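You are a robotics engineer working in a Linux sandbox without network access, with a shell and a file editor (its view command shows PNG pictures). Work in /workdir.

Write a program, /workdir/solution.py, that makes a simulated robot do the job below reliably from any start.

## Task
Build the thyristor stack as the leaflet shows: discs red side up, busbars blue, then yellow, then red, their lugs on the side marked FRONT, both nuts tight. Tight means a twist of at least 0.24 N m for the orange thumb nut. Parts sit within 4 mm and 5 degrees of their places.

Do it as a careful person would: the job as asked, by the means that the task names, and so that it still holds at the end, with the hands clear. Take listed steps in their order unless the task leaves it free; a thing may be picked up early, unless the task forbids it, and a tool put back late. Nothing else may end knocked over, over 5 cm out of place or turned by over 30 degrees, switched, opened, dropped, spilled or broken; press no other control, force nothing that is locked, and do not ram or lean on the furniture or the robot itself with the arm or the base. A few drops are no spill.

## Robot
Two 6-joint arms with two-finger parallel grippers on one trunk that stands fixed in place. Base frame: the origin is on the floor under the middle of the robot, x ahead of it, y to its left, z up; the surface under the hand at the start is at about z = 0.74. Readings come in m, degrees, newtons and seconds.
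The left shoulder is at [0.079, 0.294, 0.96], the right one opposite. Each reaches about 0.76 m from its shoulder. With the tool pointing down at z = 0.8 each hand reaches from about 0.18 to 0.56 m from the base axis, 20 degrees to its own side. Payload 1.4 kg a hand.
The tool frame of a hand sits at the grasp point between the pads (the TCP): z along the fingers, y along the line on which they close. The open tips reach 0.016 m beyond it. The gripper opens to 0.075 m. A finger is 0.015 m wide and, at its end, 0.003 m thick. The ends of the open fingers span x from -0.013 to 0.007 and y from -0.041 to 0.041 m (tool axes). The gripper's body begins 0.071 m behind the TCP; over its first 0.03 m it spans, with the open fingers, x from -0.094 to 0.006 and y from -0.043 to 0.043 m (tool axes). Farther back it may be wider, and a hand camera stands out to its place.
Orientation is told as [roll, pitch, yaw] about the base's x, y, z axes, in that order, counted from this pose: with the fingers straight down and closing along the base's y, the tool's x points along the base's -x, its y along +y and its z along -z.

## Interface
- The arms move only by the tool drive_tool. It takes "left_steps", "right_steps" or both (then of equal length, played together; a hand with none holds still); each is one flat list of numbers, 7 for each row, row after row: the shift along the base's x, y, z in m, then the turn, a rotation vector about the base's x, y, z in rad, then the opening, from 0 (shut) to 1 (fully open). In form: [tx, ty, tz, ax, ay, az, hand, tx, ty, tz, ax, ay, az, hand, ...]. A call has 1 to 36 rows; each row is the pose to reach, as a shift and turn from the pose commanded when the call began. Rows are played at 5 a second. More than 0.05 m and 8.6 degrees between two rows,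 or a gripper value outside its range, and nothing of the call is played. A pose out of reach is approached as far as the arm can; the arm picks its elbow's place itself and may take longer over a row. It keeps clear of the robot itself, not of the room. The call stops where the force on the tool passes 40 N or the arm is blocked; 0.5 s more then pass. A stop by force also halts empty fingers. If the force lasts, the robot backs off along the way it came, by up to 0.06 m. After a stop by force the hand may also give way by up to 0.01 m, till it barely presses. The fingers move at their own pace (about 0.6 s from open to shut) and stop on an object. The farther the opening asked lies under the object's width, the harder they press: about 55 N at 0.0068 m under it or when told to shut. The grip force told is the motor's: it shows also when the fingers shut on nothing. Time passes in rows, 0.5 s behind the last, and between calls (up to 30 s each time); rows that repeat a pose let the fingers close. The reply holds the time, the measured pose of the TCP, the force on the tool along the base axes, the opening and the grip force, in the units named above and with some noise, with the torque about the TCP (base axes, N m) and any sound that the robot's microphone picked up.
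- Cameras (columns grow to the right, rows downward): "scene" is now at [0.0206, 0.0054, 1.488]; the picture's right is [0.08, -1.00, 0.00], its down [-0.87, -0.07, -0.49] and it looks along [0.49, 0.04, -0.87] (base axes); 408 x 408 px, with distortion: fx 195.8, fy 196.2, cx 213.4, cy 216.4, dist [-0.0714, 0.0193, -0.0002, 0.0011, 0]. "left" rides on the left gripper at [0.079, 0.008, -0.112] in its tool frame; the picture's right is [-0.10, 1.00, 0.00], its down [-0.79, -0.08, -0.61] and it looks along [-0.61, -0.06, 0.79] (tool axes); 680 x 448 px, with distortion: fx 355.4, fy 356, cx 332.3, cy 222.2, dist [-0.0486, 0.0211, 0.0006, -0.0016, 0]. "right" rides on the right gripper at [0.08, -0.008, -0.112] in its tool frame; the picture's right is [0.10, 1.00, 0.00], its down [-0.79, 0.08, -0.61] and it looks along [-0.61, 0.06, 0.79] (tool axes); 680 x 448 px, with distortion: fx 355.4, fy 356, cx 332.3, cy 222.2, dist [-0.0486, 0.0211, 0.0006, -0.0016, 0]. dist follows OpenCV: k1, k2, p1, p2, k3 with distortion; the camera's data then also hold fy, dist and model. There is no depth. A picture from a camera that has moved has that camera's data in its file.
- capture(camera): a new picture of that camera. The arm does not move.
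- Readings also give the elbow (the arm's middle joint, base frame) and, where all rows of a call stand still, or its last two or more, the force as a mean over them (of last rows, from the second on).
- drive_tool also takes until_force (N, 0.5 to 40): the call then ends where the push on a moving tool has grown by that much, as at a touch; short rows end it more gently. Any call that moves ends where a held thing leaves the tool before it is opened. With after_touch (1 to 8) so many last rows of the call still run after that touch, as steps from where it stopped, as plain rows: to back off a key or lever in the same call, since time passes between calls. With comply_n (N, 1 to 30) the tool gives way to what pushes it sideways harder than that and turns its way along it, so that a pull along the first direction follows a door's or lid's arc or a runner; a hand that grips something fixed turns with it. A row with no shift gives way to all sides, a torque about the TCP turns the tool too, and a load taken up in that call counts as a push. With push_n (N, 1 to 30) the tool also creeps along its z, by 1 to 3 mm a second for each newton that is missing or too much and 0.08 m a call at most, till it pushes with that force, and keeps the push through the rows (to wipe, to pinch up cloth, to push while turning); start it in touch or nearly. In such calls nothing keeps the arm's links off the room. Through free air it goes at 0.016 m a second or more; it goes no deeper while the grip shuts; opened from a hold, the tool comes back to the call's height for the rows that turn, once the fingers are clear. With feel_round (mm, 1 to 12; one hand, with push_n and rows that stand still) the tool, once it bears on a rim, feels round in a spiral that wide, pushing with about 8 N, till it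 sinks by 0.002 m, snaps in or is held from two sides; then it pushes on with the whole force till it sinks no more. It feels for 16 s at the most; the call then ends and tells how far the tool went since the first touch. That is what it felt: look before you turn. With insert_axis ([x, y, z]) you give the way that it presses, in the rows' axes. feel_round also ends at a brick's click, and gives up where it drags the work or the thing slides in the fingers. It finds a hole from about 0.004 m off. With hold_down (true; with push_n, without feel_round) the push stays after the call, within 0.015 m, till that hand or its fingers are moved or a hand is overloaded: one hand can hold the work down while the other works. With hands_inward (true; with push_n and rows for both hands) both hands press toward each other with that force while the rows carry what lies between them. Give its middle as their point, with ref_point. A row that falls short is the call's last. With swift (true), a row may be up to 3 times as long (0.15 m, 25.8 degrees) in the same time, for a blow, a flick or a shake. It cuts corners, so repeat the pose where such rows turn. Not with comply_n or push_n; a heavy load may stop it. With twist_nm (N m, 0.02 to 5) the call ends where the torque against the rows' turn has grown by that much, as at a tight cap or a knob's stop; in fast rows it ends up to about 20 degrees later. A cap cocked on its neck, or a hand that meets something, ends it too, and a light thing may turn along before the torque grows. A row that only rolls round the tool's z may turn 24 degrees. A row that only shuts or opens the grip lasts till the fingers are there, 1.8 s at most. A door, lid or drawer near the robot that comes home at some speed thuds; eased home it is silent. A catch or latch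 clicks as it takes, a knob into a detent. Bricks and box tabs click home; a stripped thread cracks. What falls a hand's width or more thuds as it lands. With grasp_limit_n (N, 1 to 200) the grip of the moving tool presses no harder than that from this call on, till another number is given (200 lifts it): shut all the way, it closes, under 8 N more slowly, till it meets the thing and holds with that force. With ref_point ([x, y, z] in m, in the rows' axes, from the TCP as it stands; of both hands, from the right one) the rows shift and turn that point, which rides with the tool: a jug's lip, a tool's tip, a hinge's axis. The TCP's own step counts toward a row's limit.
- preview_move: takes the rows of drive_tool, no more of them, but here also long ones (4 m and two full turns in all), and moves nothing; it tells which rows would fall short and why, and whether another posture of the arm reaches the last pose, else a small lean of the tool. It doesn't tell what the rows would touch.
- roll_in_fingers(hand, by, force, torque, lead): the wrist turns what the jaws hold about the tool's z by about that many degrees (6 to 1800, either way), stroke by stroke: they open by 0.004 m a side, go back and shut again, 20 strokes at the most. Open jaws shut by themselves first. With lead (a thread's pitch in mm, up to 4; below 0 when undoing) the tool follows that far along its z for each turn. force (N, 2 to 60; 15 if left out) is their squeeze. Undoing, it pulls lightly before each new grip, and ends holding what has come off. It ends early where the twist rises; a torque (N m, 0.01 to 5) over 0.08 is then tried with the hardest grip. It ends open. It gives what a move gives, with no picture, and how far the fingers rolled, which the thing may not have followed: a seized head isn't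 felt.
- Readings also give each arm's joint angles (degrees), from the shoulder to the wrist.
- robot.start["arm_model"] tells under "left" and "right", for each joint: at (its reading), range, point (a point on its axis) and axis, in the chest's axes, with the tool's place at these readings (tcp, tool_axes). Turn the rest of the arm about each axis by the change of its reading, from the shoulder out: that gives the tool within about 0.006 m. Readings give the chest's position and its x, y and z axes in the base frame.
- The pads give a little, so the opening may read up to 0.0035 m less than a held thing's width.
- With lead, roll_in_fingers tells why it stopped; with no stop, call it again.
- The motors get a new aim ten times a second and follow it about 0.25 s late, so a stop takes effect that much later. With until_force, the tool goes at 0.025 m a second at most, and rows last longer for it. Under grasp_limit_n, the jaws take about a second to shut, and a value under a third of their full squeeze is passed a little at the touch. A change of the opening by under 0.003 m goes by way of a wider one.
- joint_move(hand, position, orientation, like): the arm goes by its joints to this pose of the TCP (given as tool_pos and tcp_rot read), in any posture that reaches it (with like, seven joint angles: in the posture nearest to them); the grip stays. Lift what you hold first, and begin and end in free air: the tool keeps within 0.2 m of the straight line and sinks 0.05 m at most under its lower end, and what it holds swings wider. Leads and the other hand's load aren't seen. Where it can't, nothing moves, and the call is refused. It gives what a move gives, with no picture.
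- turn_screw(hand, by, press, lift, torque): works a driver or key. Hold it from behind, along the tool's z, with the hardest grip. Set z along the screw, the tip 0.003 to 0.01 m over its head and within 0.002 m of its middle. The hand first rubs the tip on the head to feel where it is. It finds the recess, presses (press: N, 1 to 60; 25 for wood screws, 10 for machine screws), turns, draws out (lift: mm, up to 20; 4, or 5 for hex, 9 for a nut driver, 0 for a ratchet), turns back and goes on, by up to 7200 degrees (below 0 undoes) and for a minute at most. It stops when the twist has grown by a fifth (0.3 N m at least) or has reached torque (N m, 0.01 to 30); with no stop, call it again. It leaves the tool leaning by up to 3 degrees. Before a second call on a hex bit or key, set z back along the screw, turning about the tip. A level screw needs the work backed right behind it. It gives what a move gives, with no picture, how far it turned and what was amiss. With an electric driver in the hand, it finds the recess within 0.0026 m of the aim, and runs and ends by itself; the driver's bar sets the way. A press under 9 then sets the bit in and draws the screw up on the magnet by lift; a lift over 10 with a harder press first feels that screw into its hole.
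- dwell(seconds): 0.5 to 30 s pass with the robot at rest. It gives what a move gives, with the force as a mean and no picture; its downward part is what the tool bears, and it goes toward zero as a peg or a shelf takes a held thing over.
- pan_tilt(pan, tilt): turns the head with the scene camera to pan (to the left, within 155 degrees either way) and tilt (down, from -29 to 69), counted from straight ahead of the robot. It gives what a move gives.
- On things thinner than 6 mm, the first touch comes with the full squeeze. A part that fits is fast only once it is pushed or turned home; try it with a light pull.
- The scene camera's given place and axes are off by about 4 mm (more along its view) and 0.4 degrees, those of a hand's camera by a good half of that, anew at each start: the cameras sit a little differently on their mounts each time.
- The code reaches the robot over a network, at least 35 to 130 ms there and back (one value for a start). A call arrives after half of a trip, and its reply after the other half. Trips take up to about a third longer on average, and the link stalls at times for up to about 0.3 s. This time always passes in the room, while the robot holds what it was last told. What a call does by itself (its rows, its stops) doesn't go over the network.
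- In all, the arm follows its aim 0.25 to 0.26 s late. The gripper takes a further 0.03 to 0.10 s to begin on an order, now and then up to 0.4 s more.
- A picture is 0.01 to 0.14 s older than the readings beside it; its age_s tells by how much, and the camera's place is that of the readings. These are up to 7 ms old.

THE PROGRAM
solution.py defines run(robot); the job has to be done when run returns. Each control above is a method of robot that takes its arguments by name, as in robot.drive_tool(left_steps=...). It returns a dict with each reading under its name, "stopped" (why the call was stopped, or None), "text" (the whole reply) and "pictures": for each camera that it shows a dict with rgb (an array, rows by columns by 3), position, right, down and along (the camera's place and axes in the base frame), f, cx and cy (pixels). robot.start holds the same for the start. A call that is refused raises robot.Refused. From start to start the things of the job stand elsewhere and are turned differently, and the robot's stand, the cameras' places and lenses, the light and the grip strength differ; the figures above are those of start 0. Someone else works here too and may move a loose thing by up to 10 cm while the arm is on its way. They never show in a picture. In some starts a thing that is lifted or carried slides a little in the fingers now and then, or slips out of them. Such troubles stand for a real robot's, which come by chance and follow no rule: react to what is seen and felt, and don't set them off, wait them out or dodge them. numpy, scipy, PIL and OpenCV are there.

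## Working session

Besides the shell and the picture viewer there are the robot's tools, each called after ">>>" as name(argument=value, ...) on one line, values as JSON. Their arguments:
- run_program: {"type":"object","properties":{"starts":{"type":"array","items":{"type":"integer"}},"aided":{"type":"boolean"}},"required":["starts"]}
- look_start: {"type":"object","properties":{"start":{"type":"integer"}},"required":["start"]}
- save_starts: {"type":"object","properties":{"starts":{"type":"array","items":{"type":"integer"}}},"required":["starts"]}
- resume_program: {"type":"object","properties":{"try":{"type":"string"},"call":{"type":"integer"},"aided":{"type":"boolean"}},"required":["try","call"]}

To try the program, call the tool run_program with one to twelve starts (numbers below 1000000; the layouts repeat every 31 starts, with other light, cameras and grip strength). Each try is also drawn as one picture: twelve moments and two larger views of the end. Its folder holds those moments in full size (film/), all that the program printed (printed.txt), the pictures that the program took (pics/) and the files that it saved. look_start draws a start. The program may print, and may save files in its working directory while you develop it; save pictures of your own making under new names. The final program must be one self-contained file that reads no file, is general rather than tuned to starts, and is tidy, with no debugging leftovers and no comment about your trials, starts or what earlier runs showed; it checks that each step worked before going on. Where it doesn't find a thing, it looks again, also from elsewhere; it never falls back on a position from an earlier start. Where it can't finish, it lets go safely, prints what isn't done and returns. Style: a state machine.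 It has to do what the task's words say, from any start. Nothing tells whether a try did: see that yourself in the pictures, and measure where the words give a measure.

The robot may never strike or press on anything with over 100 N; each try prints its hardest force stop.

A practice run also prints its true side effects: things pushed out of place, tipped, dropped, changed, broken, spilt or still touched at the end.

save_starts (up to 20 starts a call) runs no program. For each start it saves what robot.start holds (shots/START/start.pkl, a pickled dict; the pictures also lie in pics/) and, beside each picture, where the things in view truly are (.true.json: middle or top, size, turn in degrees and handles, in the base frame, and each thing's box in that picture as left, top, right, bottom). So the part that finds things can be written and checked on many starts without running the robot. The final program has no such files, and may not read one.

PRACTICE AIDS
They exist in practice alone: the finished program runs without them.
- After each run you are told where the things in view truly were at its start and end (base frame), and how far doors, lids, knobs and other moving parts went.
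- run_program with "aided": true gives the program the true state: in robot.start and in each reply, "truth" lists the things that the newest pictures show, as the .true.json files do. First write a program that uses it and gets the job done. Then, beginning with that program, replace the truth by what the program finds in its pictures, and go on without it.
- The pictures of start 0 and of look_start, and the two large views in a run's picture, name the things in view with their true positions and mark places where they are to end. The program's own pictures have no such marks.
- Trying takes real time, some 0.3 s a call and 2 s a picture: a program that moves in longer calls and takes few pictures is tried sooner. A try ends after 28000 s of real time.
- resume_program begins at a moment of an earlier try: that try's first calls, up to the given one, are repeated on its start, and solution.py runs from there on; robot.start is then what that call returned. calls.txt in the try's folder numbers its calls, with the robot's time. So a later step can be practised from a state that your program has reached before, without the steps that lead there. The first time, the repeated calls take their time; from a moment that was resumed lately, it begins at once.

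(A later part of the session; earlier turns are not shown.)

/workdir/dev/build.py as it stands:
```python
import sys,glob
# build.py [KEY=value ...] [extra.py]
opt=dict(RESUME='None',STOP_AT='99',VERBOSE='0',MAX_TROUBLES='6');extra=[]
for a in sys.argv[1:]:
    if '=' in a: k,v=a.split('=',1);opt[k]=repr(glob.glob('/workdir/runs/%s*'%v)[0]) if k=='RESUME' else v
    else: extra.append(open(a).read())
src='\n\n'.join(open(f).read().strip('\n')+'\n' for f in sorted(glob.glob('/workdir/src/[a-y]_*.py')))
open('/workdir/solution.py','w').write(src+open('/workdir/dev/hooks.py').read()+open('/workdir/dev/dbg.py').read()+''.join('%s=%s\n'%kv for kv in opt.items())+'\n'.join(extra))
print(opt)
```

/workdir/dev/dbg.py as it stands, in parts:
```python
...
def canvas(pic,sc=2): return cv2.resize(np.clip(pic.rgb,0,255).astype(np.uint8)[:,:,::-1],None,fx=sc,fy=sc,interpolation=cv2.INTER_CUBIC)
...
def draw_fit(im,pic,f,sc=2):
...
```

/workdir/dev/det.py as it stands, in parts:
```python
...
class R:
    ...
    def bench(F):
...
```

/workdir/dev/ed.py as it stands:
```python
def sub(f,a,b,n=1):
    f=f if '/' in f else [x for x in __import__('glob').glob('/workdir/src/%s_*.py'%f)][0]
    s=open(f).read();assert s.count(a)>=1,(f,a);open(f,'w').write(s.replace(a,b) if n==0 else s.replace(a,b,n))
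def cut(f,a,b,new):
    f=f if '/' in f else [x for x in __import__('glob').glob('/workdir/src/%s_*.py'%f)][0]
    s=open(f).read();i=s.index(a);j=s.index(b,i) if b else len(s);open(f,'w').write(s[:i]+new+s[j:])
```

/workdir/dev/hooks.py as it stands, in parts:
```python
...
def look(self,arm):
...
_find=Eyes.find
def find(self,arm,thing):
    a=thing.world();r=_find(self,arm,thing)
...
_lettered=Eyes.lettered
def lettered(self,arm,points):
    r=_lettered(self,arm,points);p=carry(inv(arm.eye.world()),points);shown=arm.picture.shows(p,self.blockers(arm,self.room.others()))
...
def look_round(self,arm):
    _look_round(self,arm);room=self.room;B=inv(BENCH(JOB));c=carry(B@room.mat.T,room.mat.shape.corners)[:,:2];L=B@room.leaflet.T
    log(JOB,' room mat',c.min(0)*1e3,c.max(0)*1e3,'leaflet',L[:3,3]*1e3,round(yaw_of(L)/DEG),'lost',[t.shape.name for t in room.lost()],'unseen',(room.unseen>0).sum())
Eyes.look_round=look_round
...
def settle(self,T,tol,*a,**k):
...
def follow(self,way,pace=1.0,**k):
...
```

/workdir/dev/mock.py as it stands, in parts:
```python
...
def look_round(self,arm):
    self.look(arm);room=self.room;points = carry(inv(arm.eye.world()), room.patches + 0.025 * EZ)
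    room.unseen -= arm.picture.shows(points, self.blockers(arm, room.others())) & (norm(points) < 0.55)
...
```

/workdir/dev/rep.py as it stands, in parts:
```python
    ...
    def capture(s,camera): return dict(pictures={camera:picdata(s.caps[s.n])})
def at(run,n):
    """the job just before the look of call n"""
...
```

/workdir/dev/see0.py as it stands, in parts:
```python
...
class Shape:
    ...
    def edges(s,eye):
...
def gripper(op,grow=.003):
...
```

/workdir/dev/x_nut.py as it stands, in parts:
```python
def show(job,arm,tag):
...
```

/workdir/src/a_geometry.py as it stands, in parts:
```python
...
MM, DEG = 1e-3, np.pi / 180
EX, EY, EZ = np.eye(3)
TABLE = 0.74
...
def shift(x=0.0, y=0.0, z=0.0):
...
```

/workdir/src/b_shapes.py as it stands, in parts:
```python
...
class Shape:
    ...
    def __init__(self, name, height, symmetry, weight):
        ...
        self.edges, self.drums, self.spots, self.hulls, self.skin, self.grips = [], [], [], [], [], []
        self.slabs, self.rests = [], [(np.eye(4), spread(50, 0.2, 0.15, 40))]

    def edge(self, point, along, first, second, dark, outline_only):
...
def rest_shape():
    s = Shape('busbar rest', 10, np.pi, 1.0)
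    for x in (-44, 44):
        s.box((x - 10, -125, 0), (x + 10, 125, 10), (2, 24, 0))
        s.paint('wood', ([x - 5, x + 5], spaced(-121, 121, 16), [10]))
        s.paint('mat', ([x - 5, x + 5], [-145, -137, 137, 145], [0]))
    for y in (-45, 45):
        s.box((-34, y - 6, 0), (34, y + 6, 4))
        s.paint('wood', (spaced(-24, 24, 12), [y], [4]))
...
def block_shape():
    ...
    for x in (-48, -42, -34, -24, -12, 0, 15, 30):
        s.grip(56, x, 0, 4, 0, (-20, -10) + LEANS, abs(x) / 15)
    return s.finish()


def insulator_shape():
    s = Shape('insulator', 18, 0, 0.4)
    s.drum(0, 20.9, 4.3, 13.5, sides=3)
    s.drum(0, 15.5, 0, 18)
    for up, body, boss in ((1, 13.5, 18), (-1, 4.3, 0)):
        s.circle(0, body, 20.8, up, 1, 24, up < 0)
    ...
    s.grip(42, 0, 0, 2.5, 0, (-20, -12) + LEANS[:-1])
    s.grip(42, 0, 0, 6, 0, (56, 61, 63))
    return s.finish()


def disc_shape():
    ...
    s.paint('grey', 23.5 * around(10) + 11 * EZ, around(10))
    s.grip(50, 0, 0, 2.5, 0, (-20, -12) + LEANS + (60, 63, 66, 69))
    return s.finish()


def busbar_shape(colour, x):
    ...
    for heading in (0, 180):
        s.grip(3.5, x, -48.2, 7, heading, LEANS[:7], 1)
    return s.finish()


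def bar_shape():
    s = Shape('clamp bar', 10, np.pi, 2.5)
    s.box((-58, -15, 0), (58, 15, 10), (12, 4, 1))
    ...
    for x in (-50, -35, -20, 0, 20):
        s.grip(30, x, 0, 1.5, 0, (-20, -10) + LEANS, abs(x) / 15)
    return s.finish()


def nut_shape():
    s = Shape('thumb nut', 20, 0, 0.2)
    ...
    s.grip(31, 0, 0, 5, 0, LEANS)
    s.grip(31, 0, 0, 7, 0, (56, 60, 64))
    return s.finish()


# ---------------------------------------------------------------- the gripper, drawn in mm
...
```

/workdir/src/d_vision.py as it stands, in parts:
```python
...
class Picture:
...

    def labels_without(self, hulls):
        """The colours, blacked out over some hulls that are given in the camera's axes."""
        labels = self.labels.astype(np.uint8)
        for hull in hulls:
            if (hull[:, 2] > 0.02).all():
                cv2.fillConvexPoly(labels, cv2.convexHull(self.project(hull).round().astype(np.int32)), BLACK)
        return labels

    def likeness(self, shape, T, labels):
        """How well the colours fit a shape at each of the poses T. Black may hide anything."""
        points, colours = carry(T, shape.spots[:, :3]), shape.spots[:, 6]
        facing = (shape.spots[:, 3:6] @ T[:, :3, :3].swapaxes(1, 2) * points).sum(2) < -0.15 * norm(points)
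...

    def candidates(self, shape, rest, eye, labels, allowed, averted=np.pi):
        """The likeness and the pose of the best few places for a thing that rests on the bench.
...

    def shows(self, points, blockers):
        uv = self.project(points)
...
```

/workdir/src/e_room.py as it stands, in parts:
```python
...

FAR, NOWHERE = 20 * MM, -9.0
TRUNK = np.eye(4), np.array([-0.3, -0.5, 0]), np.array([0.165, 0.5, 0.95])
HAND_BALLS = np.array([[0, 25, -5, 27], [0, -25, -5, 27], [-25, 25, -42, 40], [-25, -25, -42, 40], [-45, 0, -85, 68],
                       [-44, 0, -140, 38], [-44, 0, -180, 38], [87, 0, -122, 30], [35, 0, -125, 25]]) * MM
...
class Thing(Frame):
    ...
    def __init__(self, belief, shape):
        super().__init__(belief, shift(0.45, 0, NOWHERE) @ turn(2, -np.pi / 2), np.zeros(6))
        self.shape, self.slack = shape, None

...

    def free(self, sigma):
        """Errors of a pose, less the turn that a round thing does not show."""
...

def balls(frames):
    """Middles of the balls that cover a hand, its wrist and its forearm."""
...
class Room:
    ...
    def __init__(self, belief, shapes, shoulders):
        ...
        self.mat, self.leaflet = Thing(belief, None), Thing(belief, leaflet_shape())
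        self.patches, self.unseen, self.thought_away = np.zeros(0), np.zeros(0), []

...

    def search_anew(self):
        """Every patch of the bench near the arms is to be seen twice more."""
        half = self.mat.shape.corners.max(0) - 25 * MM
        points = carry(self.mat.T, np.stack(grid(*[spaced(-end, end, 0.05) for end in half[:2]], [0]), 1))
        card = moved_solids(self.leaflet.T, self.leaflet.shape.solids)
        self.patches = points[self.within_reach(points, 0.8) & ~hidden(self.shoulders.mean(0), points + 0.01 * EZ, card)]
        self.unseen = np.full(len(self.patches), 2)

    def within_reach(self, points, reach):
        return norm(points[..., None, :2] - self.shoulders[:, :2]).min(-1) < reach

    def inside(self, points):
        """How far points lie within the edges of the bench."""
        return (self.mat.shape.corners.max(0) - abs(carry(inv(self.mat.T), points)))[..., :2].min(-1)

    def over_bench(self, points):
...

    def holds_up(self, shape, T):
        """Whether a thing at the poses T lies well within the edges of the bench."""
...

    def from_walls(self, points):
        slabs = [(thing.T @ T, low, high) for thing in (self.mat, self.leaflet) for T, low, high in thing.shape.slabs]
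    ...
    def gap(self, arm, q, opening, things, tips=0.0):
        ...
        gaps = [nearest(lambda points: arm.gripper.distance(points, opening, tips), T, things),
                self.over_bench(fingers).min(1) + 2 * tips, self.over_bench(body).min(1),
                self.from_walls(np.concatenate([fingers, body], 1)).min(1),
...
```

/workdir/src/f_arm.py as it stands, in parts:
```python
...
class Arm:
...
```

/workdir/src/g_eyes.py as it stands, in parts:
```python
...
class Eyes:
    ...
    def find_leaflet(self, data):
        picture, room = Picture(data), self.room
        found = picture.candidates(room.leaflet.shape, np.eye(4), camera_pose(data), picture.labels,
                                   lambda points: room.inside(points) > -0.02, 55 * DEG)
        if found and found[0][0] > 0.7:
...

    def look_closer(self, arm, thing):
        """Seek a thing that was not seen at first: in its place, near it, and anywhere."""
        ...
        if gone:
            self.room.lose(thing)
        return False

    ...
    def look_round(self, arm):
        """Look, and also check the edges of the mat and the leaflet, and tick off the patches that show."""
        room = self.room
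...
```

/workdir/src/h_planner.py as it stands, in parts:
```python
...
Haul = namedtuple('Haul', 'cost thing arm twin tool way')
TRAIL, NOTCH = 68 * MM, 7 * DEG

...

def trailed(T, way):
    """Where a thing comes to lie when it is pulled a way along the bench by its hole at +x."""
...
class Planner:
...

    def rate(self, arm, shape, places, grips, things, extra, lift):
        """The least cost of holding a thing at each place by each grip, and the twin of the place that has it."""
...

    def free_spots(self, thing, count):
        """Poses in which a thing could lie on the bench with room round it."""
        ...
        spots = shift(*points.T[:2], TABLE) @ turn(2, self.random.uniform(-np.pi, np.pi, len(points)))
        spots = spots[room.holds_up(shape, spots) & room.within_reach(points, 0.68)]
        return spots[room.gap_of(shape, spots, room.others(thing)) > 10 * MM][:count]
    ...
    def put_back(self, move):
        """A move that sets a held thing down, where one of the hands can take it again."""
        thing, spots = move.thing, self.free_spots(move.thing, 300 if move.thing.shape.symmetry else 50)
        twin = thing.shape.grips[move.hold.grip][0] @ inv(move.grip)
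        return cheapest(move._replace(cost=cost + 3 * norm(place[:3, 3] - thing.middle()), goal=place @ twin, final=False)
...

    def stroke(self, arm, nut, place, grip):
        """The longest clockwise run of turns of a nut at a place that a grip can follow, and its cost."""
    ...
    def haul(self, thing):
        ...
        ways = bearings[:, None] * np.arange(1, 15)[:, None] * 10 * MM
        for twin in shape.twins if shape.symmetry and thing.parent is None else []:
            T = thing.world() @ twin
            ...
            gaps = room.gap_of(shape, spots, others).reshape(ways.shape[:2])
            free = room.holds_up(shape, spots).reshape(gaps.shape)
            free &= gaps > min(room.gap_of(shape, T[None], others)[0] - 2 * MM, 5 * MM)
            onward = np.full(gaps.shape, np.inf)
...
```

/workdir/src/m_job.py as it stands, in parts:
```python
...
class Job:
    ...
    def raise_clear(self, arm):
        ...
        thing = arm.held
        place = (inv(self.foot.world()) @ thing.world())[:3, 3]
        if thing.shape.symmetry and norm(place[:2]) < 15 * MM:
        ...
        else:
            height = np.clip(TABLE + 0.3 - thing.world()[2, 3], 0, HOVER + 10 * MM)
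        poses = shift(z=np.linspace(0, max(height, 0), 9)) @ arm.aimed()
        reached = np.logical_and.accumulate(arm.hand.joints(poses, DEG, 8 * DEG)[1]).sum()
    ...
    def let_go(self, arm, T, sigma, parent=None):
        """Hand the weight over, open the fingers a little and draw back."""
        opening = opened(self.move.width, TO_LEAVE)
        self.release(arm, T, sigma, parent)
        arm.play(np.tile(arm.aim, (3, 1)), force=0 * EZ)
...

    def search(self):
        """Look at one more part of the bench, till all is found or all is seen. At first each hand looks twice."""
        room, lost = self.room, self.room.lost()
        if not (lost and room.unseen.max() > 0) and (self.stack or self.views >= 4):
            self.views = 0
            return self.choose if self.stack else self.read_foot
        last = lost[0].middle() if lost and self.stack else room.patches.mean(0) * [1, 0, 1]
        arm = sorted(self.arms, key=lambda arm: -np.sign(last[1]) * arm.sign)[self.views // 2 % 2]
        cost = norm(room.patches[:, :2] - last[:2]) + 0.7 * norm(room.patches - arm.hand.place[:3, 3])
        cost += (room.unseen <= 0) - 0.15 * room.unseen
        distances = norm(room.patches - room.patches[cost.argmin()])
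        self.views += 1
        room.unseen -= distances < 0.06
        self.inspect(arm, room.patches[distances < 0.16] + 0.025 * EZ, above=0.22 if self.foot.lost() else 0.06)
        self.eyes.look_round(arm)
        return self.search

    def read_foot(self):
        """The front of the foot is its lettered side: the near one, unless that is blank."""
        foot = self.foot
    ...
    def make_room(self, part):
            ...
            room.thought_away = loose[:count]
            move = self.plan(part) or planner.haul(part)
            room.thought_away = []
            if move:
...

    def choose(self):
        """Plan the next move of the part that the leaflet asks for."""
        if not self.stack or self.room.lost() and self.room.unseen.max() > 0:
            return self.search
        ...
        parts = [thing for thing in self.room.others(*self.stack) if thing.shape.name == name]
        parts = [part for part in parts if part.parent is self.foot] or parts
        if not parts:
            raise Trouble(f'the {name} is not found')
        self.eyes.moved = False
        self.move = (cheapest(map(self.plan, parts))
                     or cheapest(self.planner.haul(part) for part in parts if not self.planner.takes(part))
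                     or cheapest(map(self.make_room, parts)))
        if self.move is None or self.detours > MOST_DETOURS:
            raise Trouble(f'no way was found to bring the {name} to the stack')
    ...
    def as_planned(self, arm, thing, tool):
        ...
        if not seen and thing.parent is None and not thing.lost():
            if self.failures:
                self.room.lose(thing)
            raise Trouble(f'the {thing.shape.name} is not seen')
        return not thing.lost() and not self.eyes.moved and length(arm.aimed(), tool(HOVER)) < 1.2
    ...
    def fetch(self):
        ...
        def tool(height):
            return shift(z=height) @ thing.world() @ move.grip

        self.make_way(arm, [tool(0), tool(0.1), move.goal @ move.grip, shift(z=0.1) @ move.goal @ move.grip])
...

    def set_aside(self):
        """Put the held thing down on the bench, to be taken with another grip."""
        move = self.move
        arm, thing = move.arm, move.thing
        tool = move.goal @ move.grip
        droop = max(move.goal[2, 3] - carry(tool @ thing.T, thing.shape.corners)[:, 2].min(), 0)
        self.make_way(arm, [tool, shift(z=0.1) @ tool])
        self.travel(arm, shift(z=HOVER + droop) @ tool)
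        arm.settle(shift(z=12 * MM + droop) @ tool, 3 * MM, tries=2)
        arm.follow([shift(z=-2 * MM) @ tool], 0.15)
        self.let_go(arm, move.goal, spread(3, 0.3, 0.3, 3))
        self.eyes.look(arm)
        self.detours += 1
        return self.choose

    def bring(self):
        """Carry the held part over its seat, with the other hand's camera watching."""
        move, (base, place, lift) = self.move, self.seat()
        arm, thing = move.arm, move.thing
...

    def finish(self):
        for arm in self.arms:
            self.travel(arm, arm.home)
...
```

```bash
cd /workdir; cp -r src /tmp/src_018; cat > /tmp/e.py <<'E'
exec(open('/workdir/dev/ed.py').read())
# ---- shapes
sub('b',"""        self.slabs, self.rests = [], [(np.eye(4), spread(50, 0.2, 0.15, 40))]
""","""        self.slabs, self.pinches, self.rests = [], [], [(np.eye(4), spread(50, 0.2, 0.15, 40))]
""")
sub('b',"""    def finish(self):
        count""","""    def pinch(self, width, point, axis):
        \"\"\"Ways to pinch the thing, however it lies, along one of its axes through a point; the deepest first.\"\"\"
        along = (turn(2, np.pi / 2), np.eye(4), turn(0, np.pi / 2))[axis]
        depths, pitches = grid([8 * MM, 4 * MM, 0], np.arange(0, 360, 6) * DEG)
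        T = shift(*np.multiply(point, MM)) @ along @ turn(1, pitches) @ shift(*(np.outer(depths, EZ) - PAD).T)
        self.pinches.append((T, width * MM, 1 - depths / depths.max()))

    def tumbles(self, *rolls):
        \"\"\"After a fall it may lie askew on something, or rolled about its x axis by one of some angles.\"\"\"
        for T in turn(0, np.array((0,) + rolls) * DEG):
            self.rests.append((shift(z=6 * MM - carry(T, np.vstack(self.hulls))[:, 2].min()) @ T, spread(50, 9, 14, 40)))

    def finish(self):
        count""")
sub('b',"""    for x in (-44, 44):
        s.box((x - 10, -125, 0), (x + 10, 125, 10), (2, 24, 0))""","""    for x in (-43, 43):
        s.box((x - 11, -125, 0), (x + 11, 125, 10), (3, 20, 0))""")
sub('b',"""    for y in (-45, 45):
        s.box((-34, y - 6, 0), (34, y + 6, 4))""","""    for y in (-60, 60):
        s.box((-32, y - 6, 0), (32, y + 6, 4), (6, 0, 0), True)""")
sub('b',"""        s.grip(56, x, 0, 4, 0, (-20, -10) + LEANS, abs(x) / 15)
""","""        s.grip(56, x, 0, 4, 0, (-20, -10) + LEANS, abs(x) / 15)
    for side in (-1, 1):
        s.paint('grey', (spaced(-50, 50, 25), [28 * side], [2, 20]), side * EY)
        s.paint('grey', ([55 * side], [-10, 10], [6, 16]), side * EX)
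        s.pinch(22, (34, 16 * side, 11), 2)
    for x in (0, 38):
        s.pinch(56, (x, 0, 11), 1)
    s.tumbles(180, 90)
""")
sub('b',"""    s.grip(42, 0, 0, 6, 0, (56, 61, 63))
""","""    s.grip(42, 0, 0, 6, 0, (56, 61, 63))
    s.pinch(42, (0, 0, 9), 1)
    s.tumbles(45, 90)
""")
sub('b',"""(-20, -12) + LEANS + (60, 63, 66, 69))
""","""(-20, -12) + LEANS + (60, 63, 66, 69))
    s.pinch(50, (0, 0, 6), 1)
    s.tumbles(180, 45, 95, 135)
""")
sub('b',"""        s.grip(3.5, x, -48.2, 7, heading, LEANS[:7], 1)
""","""        s.grip(3.5, x, -48.2, 7, heading, LEANS[:7], 1)
    s.pinch(18, (x, -48, 11), 0)
    for end in (-44, 44):
        s.pinch(29, (end, 0, 1.5), 1)
    s.tumbles(-161, 90, -60)
""")
sub('b',"""        s.grip(30, x, 0, 1.5, 0, (-20, -10) + LEANS, abs(x) / 15)
""","""        s.grip(30, x, 0, 1.5, 0, (-20, -10) + LEANS, abs(x) / 15)
    s.pinch(30, (25, 0, 5), 1)
    s.pinch(10, (20, 0, 5), 2)
    s.tumbles(90)
""")
sub('b',"""    s.grip(31, 0, 0, 7, 0, (56, 60, 64))
""","""    s.grip(31, 0, 0, 7, 0, (56, 60, 64))
    s.pinch(31, (0, 0, 13), 1)
    s.tumbles(180, 38, 90)
""")
# ---- vision
cut('d','    def labels_without','    def likeness','''    def labels_without(self, hulls):
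        """The labels, with some colours blacked out over each of some hulls that are given in the camera's axes."""
        labels = self.labels.copy()
        for hull, colours in hulls:
            if (hull[:, 2] > 0.02).all():
                outline = cv2.convexHull(self.project(hull).round().astype(np.int32))
                covered = cv2.fillConvexPoly(np.zeros(labels.shape, np.uint8), outline, 1) > 0
                labels[covered] = np.where(np.isin(labels[covered], colours), BLACK, labels[covered])
        return labels

''')
cut('d','    def candidates','    def shows','''    def candidates(self, shape, rest, sigma, eye, labels, allowed, averted=np.pi):
        """The likeness and the pose of the best few places for a thing that rests about so over the bench.

        Its corners must lie at allowed points, and its front must not be averted from the eye by more than an angle.
        """
        random, count = np.random.default_rng(0), 2500
        base = box_corners(shape.corners.min(0), shape.corners.max(0))[::2]
        spots = shape.spots[shape.spots[:, 3:6] @ rest[2, :3] > 0.2]
        pixels = np.argwhere(labels[::2, ::2] == spots[0, 6])[:, ::-1] * 2
        pixels = pixels[allowed(self.onto(eye, pixels, TABLE + carry(rest, spots[:, :3])[:, 2].mean()))]
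        if len(pixels) < 6:
            return []
        T = turn(2, random.uniform(-np.pi, np.pi, count)) @ shift(z=TABLE) @ rest
        marks = carry(T, random.choice(spots[spots[:, 6] == spots[0, 6]], (count, 1))[..., :3])[:, 0]
        T[:, :3, 3] += self.onto(eye, random.choice(pixels, count), marks[:, 2]) - marks
        stride = np.where(sigma * [0, 0, 1, 1, 1, 0] > 0, sigma / 4, spread(5 + 40 * shape.radius, 0, 0, 8))
        for scale, keep in ((1.5, 24), (1, 16), (0.5, 8), (0.25, 6), (0, 3)):
            scores = self.likeness(shape, inv(eye) @ T, labels) - ~allowed(carry(T, base)).all(1)
            scores -= abs(wrap(np.arctan2(*(eye - T)[:, 1::-1, 3].T) + np.pi / 2 - yaw_of(T))) > averted
            marks, best = carry(T, HOLES if shape.symmetry else np.outer([0, shape.height], EZ)), []
            while len(best) < keep and scores.max() > -1:
                best.append((scores.max(), T[scores.argmax()]))
                scores[norm(marks - marks[scores.argmax()]).mean(1) < 10 * MM] = -1
            steps = random.normal(size=(600, 6)) * stride * scale
            steps[:len(best)] = 0
            T = stepped(np.array([pose for _, pose in best])[np.arange(600) % len(best)], steps)
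        return best

''')
# ---- room
cut('e','    def free(self','def balls','''    def askew(self):
        T = self.world()
        return T[2, 2] < np.cos(5 * DEG) or T[2, 3] > TABLE + 5 * MM

    def free(self, sigma):
        """Errors of a pose, from those in upright axes, less the turn that a round thing does not show."""
        upright = inv(self.world())
        upright[:3, 3] = 0
        return adjoint(upright) * sigma * np.c_[[1, 1, 1, 1, 1, self.shape.symmetry > 0]]


''')
sub('e',"self.patches, self.unseen, self.thought_away = np.zeros(0), np.zeros(0), []","self.patches = self.worth = self.visits = np.zeros(0)\n        self.thought_away = []")
cut('e','    def search_anew','    def within_reach','''    def search_anew(self):
        """Each patch of the bench near the arms is worth a look; more, near where a thing was last known."""
        half = self.mat.shape.corners.max(0) - 20 * MM
        points = carry(self.mat.T, np.stack(grid(*[spaced(-end, end, 25 * MM) for end in half[:2]], [0]), 1))
        card = moved_solids(self.leaflet.T, self.leaflet.shape.solids)
        self.patches = points[self.within_reach(points, 0.8) & ~hidden(self.shoulders.mean(0), points + 0.01 * EZ, card)]
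        self.worth, self.visits = np.full(len(self.patches), UNSEEN), np.zeros(len(self.patches))
        for thing in self.lost():
            if thing.met:
                self.worth[norm((self.patches - thing.middle())[:, :2]) < 0.07] = ODD

    def looks_owed(self):
        return np.maximum(self.worth - self.visits, 0)

''')
sub('e',"FAR, NOWHERE = 20 * MM, -9.0\n","FAR, NOWHERE = 20 * MM, -9.0\nBARE, UNSEEN, ODD = 0, 1, 3\n")
sub('e',"self.shape, self.slack = shape, None","self.shape, self.slack, self.met = shape, None, False")
cut('e','    def holds_up','    def from_walls','''    def margin(self, shape, T):
        """How far a thing at the poses T lies within the edges of the bench."""
        return self.inside(carry(T, shape.corners)).min(-1)

''')
sub('e',"self.over_bench(fingers).min(1) + 2 * tips,","self.over_bench(fingers).min(1) * (1 + 1.5 * tips / MM),")
# ---- eyes
sub('g',"""        found = picture.candidates(room.leaflet.shape, np.eye(4), camera_pose(data), picture.labels,
                                   lambda points: room.inside(points) > -0.02, 55 * DEG)""","""        found = picture.candidates(room.leaflet.shape, *room.leaflet.shape.rests[0], camera_pose(data), picture.labels,
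                                   lambda points: room.inside(points) > -0.02, 55 * DEG)""")
cut('g','    def find(self','    def look_closer','''    def guesses(self, arm, thing):
        """Poses that the colours of the newest picture suggest for a thing, with their errors.

        One that went astray may lie any way, also on other things and on top of the stack.
        """
        room, eye, shape, astray = self.room, arm.eye.world(), thing.shape, thing.met and thing.lost()
        foot, hands, every = room.things[0], self.blockers(arm, []), np.arange(len(COLOURS))
        others = [other for other in room.others(thing) if other.parent is not thing]
        labels = arm.picture.labels_without(
            [(carry(inv(eye) @ other.world(), hull), other.shape.spots[:, 6] if astray and other in others else every)
             for other in others + [room.leaflet] for hull in other.shape.hulls])

        def in_sight(points):
            rays = eye[:3, 3] - points
            return (room.inside(points) > -0.03) & (norm(rays) < np.minimum(3.2 * rays[..., 2], 0.65))

        def on_stack(points):
            return in_sight(points) & (norm((points - foot.middle())[..., :2]) < 0.11)

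        top = max([other.T[2, 3] + other.shape.height for other in others if other.parent is foot], default=0)
        for height, allowed in [(0, in_sight), (top, on_stack)][:2 if astray and top else 1]:
            for rest, sigma in shape.rests[:None if astray else 1]:
                for likeness, T in arm.picture.candidates(shape, shift(z=height) @ rest, sigma, eye, labels, allowed):
                    shown = arm.picture.shows(carry(inv(eye) @ T, shape.spots[:, :3]), hands).mean()
                    if likeness > 0.68 and shown > 0.85 - shape.radius:
                        yield T, np.maximum(sigma, spread(0, 2, 1, 0) * (height > 0))

    def find(self, arm, thing):
        """Look for a thing all over the newest picture, first by its colours and then by its edges."""
        before, twins, found = thing.T, thing.shape.twins, []
        for T, sigma in list(self.guesses(arm, thing)):
            thing.T = T @ twins[np.trace(inv(before) @ T @ twins, 0, 1, 2).argmax()]
            fit, level = self.fit(arm, thing, thing.free(sigma), pinned=True), sigma[3] < 8 * DEG
            if convincing(fit, 0.6 if level else 0.66, 30):
                likeness = arm.picture.likeness(thing.shape, fit.T[None], arm.picture.labels)[0]
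                found.append((fit.share + likeness + 0.08 * level, thing.T, thing.free(sigma), fit))
        thing.T = before
        if found:
            _, T, slack, fit = max(found, key=lambda entry: entry[0])
            self.belief.put(thing, T, slack)
            self.accept(arm, thing, fit)
            self.moved = thing.met = True
        return bool(found)

''')
cut('g','        points = carry(inv(arm.eye.world()), room.patches + 0.025 * EZ)','    def lettered','''        points = carry(inv(arm.eye.world()), room.patches)
        shown = arm.picture.shows(points, self.blockers(arm, room.others())) & (norm(points) < 0.55)
        bare = sample(ndimage.uniform_filter(np.float32(arm.picture.labels == MAT), 7), arm.picture.project(points)[None])[0]
        room.worth[shown & (bare < 0.1) & (room.worth > BARE)] = ODD
        room.worth[shown & (bare > 0.5)] = BARE

''')
sub('g','and tick off the patches that show.','and note which patches of the bench are bare.')
# ---- planner
sub('h',"""def trailed(T""","""def raised(T, height):
    \"\"\"Tool poses, drawn upward within the plane of the fingers.\"\"\"
    up = EZ - T[..., :3, 1] * T[..., 2:3, 1]
    return shift(*(height * up / norm(up)[..., None]).T) @ T


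def trailed(T""")
cut('h','    def rate(','    def free_spots','''    def effort(self, arm, T, opening, things, lift):
        """The cost of coming down from a height to each of the tool poses T, among some things."""
        gap, cost = np.full(len(T), FAR), 6 * T[:, 2, 1] ** 2
        gap[~arm.hand.joints(T)[1] | (abs(T[:, 2, 1]) > 0.8)], worst = 0, np.zeros(len(T))
        for height in sorted({0, lift / 3, lift}):
            alive = np.nonzero(gap > 3 * MM)[0]
            if len(alive):
                joints, reached = arm.hand.joints(raised(T[alive], height))
                gap[alive] = np.minimum(gap[alive], self.room.gap(arm, joints, opening, things, TIPS) * reached)
                worst[alive] = np.maximum(worst[alive], strain(joints))
        return cost + crowding(gap) + worst

    def rate(self, arm, shape, places, grips, things, extra, lift):
        """The least cost of holding a thing at each place by each grip, and the twin of the place that has it."""
        tools = np.array([shape.grips[k][0] for k in grips])
        widths = np.array([shape.grips[k][1] for k in grips])
        T = places[:, None, None] @ shape.twins[None, None] @ tools[None, :, None]
        cost = np.zeros(T.shape[:3])
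        for width in np.unique(widths):
            poses = T[:, widths == width]
            cost[:, widths == width] = self.effort(arm, poses.reshape(-1, 4, 4), opened(width, extra), things,
                                                   lift).reshape(poses.shape[:3])
        return cost.min(2), places[:, None] @ shape.twins[cost.argmin(2)]

''')
sub('h',"spots[room.holds_up(shape, spots) & room.within_reach","spots[(room.margin(shape, spots) > 15 * MM) & room.within_reach")
sub('h',"""            free = room.holds_up(shape, spots).reshape(gaps.shape)
""","""            free = room.margin(shape, spots).reshape(gaps.shape) > min(room.margin(shape, T) - 3 * MM, 15 * MM)
""")
sub('h',"if shape.symmetry and thing.parent is None else []","if shape.symmetry and thing.parent is None and thing.T[2, 2] > 0.9 else []")
sub('h',"""        thing, spots = move.thing, self.free_spots(move.thing, 300 if move.thing.shape.symmetry else 50)
""","""        if move.hold is None:
            return move
        thing, spots = move.thing, self.free_spots(move.thing, 300 if move.thing.shape.symmetry else 50)
""")
sub('h',"""    def stroke(self""","""    def right(self, thing):
        \"\"\"A move that takes a thing any way it can be taken, and lays it down as upright as the hand can turn it.\"\"\"
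        room, shape, others, count = self.room, thing.shape, self.room.others(thing), 40000
        skin, uniform = shape.clumps.reshape(-1, 3), self.random.uniform
        patches, moves = room.patches[room.within_reach(room.patches, 0.62)], []
        space = np.min([room.inside(patches) - 25 * MM, room.from_walls(patches)]
                       + [norm(patches[:, None] - carry(other.world(), other.shape.clumps[:, 0])).min(1) for other in others], 0)
        for arm in self.arms:
            for grips, width, costs in shape.pinches:
                opening = opened(width, TO_TAKE)
                clear = arm.gripper.distance(carry(inv(grips), skin), opening, 0).min(1) > 4 * MM
                grips = shape.twins[:, None] @ grips[clear]
                costs = costs[clear] + self.effort(arm, (thing.world() @ grips).reshape(-1, 4, 4), opening, others,
                                                   HOVER).reshape(grips.shape[:2])
                usable = np.nonzero(costs.min(0, initial=np.inf) < np.inf)[0]
                if not len(usable):
                    continue
                k, n = self.random.choice(usable, count), self.random.choice(len(patches), count)
                grip, fall = grips[costs.argmin(0)[k], k], uniform(0, 1, count) ** 3 * 30 * MM
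                T = (turn(2, uniform(-np.pi, np.pi, count)) @ turn(0, uniform(-0.9, 0.9, count) ** 3)
                     @ tool_axes(0, uniform(-75, 95, count) * DEG) @ inv(grip))
                corners = carry(T, shape.corners)
                T[:, :3, 3] = patches[n] - corners.mean(1) * [1, 1, 0] + np.outer(fall - corners[..., 2].min(1), EZ)
                tilt = np.arccos(np.clip(T[:, 2, 2], -1, 1))
                cost = (costs.min(0)[k] + tilt / (12 * DEG) + 10 * (tilt > TOPPLES) + fall / (8 * MM)
                        + np.maximum(shape.radius + 15 * MM - space[n], 0) / (4 * MM))
                best = np.argsort(np.where(arm.hand.joints(T @ grip)[1], cost, np.inf))[:2500]
                best = best[(tilt[best] < 100 * DEG) & (room.gap_of(shape, T[best], others) > 8 * MM)]
                if len(best):
                    cost = cost[best] + self.effort(arm, T[best] @ grip[best], opening, others, HOVER)
                    at = best[cost.argmin()]
                    moves.append(Move(cost.min() + self.whim * self.random.random(), thing, arm, grip[at], width, T[at],
                                      False, None))
        return cheapest(move for move in moves if move.cost < np.inf)

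    def stroke(self""")
sub('h',"TRAIL, NOTCH = 68 * MM, 7 * DEG","TRAIL, NOTCH, TOPPLES = 68 * MM, 7 * DEG, 68 * DEG")
# ---- job
cut('m','    def search(self','    def read_foot','''    def search(self):
        """Look at one more part of the bench, till all is found or all is seen. At first each hand looks twice."""
        room, lost, owed = self.room, self.room.lost(), self.room.looks_owed()
        if not (lost and owed.any()) and (self.stack or self.views >= 4):
            self.views = 0
            return self.choose if self.stack else self.read_foot
        last = lost[0].middle() if lost and self.stack else room.patches.mean(0) * [1, 0, 1]
        arm = sorted(self.arms, key=lambda arm: -np.sign(last[1]) * arm.sign)[self.views // 2 % 2]
        distances = norm(room.patches[:, None] - room.patches)
        cost = norm(room.patches[:, :2] - last[:2]) + 0.5 * norm(room.patches - arm.hand.place[:3, 3])
        best = (cost - 0.03 * np.sqrt((distances < 0.07) @ owed ** 2) + (owed == 0)).argmin()
        self.views += 1
        room.visits += distances[best] < 0.09
        self.inspect(arm, room.patches[distances[best] < (0.09 if self.stack else 0.16)][::3] + 0.025 * EZ,
                     above=0.22 if self.foot.lost() else 0.06, facing=EZ + 0.4 * around(7)[3 * self.views % 7])
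        self.eyes.look_round(arm)
        return self.search

''')
sub('m',"self.room.lost() and self.room.unseen.max() > 0","self.room.lost() and self.room.looks_owed().any()")
sub('m',"""        parts = [part for part in parts if part.parent is self.foot] or parts
        if not parts:""","""        if not parts:""")
cut('m',"        self.move = (cheapest(map(self.plan, parts))","        if self.move is None or","""        self.move = self.best_move([part for part in parts if part.askew()])
        if self.move is None and not any(part.parent for part in parts):
            self.move = self.best_move([part for part in parts if not part.askew()])
""")
sub('m',"""    def choose(self):""","""    def best_move(self, parts):
        stuck = [part for part in parts if not self.planner.takes(part)]
        return (cheapest(self.plan(part) for part in parts if part not in stuck)
                or cheapest(self.planner.haul(part) or self.planner.right(part) for part in stuck)
                or cheapest(map(self.make_room, parts)))

    def choose(self):""")
sub('m','"""Plan the next move of the part that the leaflet asks for."""','"""Plan the next move of the part that the leaflet asks for; one that lies askew comes first."""')
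sub('m',"move = self.plan(part) or planner.haul(part)\n","move = self.plan(part) or not planner.takes(part) and (planner.haul(part) or planner.right(part))\n")
sub('m',"""            if self.failures:
                self.room.lose(thing)
""","""            self.room.lose(thing)
""")
sub('m',"""            return shift(z=height) @ thing.world() @ move.grip
""","""            return raised(thing.world() @ move.grip, height)
""")
cut('m',"        place = (inv(self.foot.world()) @ thing.world())[:3, 3]","        else:\n            height = np.clip","""        holes = carry(inv(self.foot.world()) @ thing.world(), HOLES * (thing.shape.symmetry > 0))
        if thing.shape.name != NUT and norm((holes[:, None] - HOLES)[..., :2]).min() < 12 * MM:
            height = ROD_TOP + 15 * MM - holes[:, 2].min()
""")
cut('m','    def set_aside','    def bring','''    def set_aside(self):
        """Put the held thing down on the bench, to be taken with another grip. If tilted, it falls flat by itself."""
        move = self.move
        arm, thing = move.arm, move.thing
        tool, lowest = move.goal @ move.grip, carry(move.goal, thing.shape.corners)[:, 2].min()
        droop = max(lowest - carry(tool @ thing.T, thing.shape.corners)[:, 2].min(), 0)
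        self.make_way(arm, [tool, shift(z=0.1) @ tool])
        self.travel(arm, shift(z=HOVER + droop) @ tool)
        arm.settle(shift(z=12 * MM + droop) @ tool, 3 * MM, tries=2)
        arm.follow([shift(z=-2 * MM) @ tool], 0.15)
        self.let_go(arm, move.goal, spread(3, 0.3, 0.3, 3))
        if move.hold is None:
            self.room.lose(thing)
        self.eyes.look(arm)
        self.detours += 1
        return self.choose

''')
sub('m',"opening = opened(self.move.width, TO_LEAVE)\n        self.release","opening = opened(self.move.width, TO_LEAVE if self.move.hold else TO_TAKE)\n        self.release")
sub('/workdir/dev/hooks.py',"'unseen',(room.unseen>0).sum())","'owed',(room.looks_owed()>0).sum(),'odd',((room.looks_owed()>0)&(room.worth==ODD)).sum())")
E
python3 /tmp/e.py && python3 dev/build.py && sed -i 's/^def at(run,n):/def at(run,n):/' dev/rep.py && cat > /tmp/t.py <<'E'
exec(open('/workdir/dev/rep.py').read())
ims=[];run,name=sys.argv[1:3];tr=np.array(eval(sys.argv[3]))
for n in map(int,sys.argv[4:]):
    job,arm=at(run,n)
    for t in job.room.things: t.met=True
    near=min([t for t in job.room.things if t.shape.name==name],key=lambda t:norm((t.middle()-tr)[:2])-t.lost())
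    if not near.lost(): job.belief.put(near,shift(z=NOWHERE)@near.world(),np.zeros(6))
    arm.take_picture()
    for t in job.room.others():
        f=job.eyes.fit(arm,t)
        if convincing(f): job.eyes.accept(arm,t,f)
    t0=time.time();fits=[];_f=job.eyes.fit
    def fit(a,t,*k,**kw):
        f=_f(a,t,*k,**kw);W=arm.eye.world()@f.T;fits.append((f,'%.2f/%d/%.0f L%.2f t%.0f'%(f.share,f.count,f.surprise,arm.picture.likeness(t.shape,f.T[None],arm.picture.labels)[0],np.degrees(np.arccos(np.clip(W[2,2],-1,1))))));return f
    job.eyes.fit=fit;r=_find(job.eyes,arm,near);job.eyes.fit=_f
    print(n,'%.1fs'%(time.time()-t0),r and ('FOUND %s tilt %.0f'%((tr-near.middle())*1e3,np.degrees(np.arccos(near.T[2,2])))),' | '.join(s for f,s in sorted(fits,key=lambda f:-f[0].share)[:5]))
    im=canvas(arm.picture,3)
    if r: draw_fit(im,arm.picture,_f(arm,near),3)
    c=arm.picture.project(carry(inv(arm.eye.world()),(near.middle() if r else tr)[None]))[0]*3
    im=cv2.getRectSubPix(im,(500,400),tuple(map(float,c)))[::-1,::-1].copy();cv2.putText(im,str(n),(5,20),0,.7,(0,255,255),2);ims.append(im)
while len(ims)%4: ims.append(ims[0]*0)
cv2.imwrite('/workdir/m.png',np.vstack([np.hstack(ims[i:i+4]) for i in range(0,len(ims),4)]))
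E
cp /tmp/t.py dev/tfind.py; cd /tmp/mk; rm -f /workdir/m.png; timeout 400 python3 /tmp/t.py 018_start22 insulator "[.401,.038,.755]" 52 54 57 60 63 65 72 76 82 84 89 91 121 123 134 150
```

```text
{'RESUME': 'None', 'STOP_AT': '99', 'VERBOSE': '0', 'MAX_TROUBLES': '6'}
52 0.8s FOUND [13.63  5.25 11.94] tilt 24 0.77/61/0 L0.84 t0 | 0.72/57/4 L1.00 t24 | 0.70/60/8 L0.91 t23 | 0.70/46/8 L1.00 t123 | 0.66/61/2 L0.97 t16
54 0.7s FOUND [ 8.88 -0.55  3.69] tilt 28 0.83/42/4 L0.77 t28 | 0.82/28/4 L0.60 t94 | 0.77/39/14 L0.82 t22 | 0.73/45/4 L0.77 t18 | 0.52/52/2 L0.84 t0
57 0.8s FOUND [10.24 -4.09  0.54] tilt 89 0.87/61/2 L0.89 t23 | 0.84/62/4 L0.92 t23 | 0.84/61/7 L0.89 t25 | 0.83/41/2 L0.95 t89 | 0.82/62/5 L0.87 t22
60 0.8s FOUND [ 13.43 -17.42  13.86] tilt 65 0.72/36/7 L0.72 t65 | 0.64/55/2 L0.67 t17 | 0.60/53/1 L0.72 t16 | 0.41/64/3 L0.57 t29 | 0.38/52/10 L0.73 t0
63 0.8s FOUND [11.67  2.51  6.84] tilt 23 0.82/60/2 L1.00 t23 | 0.78/60/3 L1.00 t23 | 0.78/41/4 L0.94 t108 | 0.77/61/12 L1.00 t23 | 0.75/60/20 L1.00 t16
65 0.1s False 
72 0.8s FOUND [15.36 -3.75 -6.59] tilt 127 0.90/41/9 L0.92 t124 | 0.90/41/8 L0.95 t127 | 0.84/61/5 L0.92 t23 | 0.83/59/2 L1.00 t20 | 0.83/59/6 L0.96 t20
76 0.1s False 
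82 0.8s FOUND [12.4   9.08 11.67] tilt 25 0.74/53/3 L0.94 t25 | 0.69/58/13 L0.93 t34 | 0.69/61/4 L0.97 t24 | 0.66/61/8 L0.94 t24 | 0.65/62/11 L0.79 t17
84 0.1s False 
89 0.8s FOUND [11.61 -1.27  1.6 ] tilt 22 0.88/60/4 L0.93 t22 | 0.85/61/27 L0.88 t22 | 0.85/60/5 L0.93 t22 | 0.74/61/9 L0.79 t0 | 0.74/61/4 L0.83 t9
91 0.6s False 0.54/54/9 L0.00 t14 | 0.49/39/16 L0.34 t94 | 0.48/48/9 L0.29 t62 | 0.45/38/19 L0.58 t95 | 0.40/55/1 L0.56 t0
121 0.8s FOUND [42.67 38.28  0.57] tilt 13 0.82/61/1 L0.84 t13 | 0.82/61/8 L0.84 t12 | 0.80/61/1 L0.84 t13 | 0.78/18/9 L0.85 t71 | 0.61/31/6 L0.89 t85
123 0.9s FOUND [42.69 38.26  0.66] tilt 12 0.92/61/1 L0.89 t12 | 0.92/61/10 L0.89 t12 | 0.90/61/3 L0.89 t12 | 0.89/61/1 L0.89 t12 | 0.84/37/1 L0.89 t86
134 0.8s FOUND [42.69 36.73  1.92] tilt 13 0.85/61/1 L0.89 t13 | 0.85/61/3 L0.89 t13 | 0.82/61/5 L0.89 t13 | 0.77/62/11 L0.89 t13 | 0.56/61/19 L0.76 t19
150 0.3s False 0.63/27/9 L0.72 t0
```

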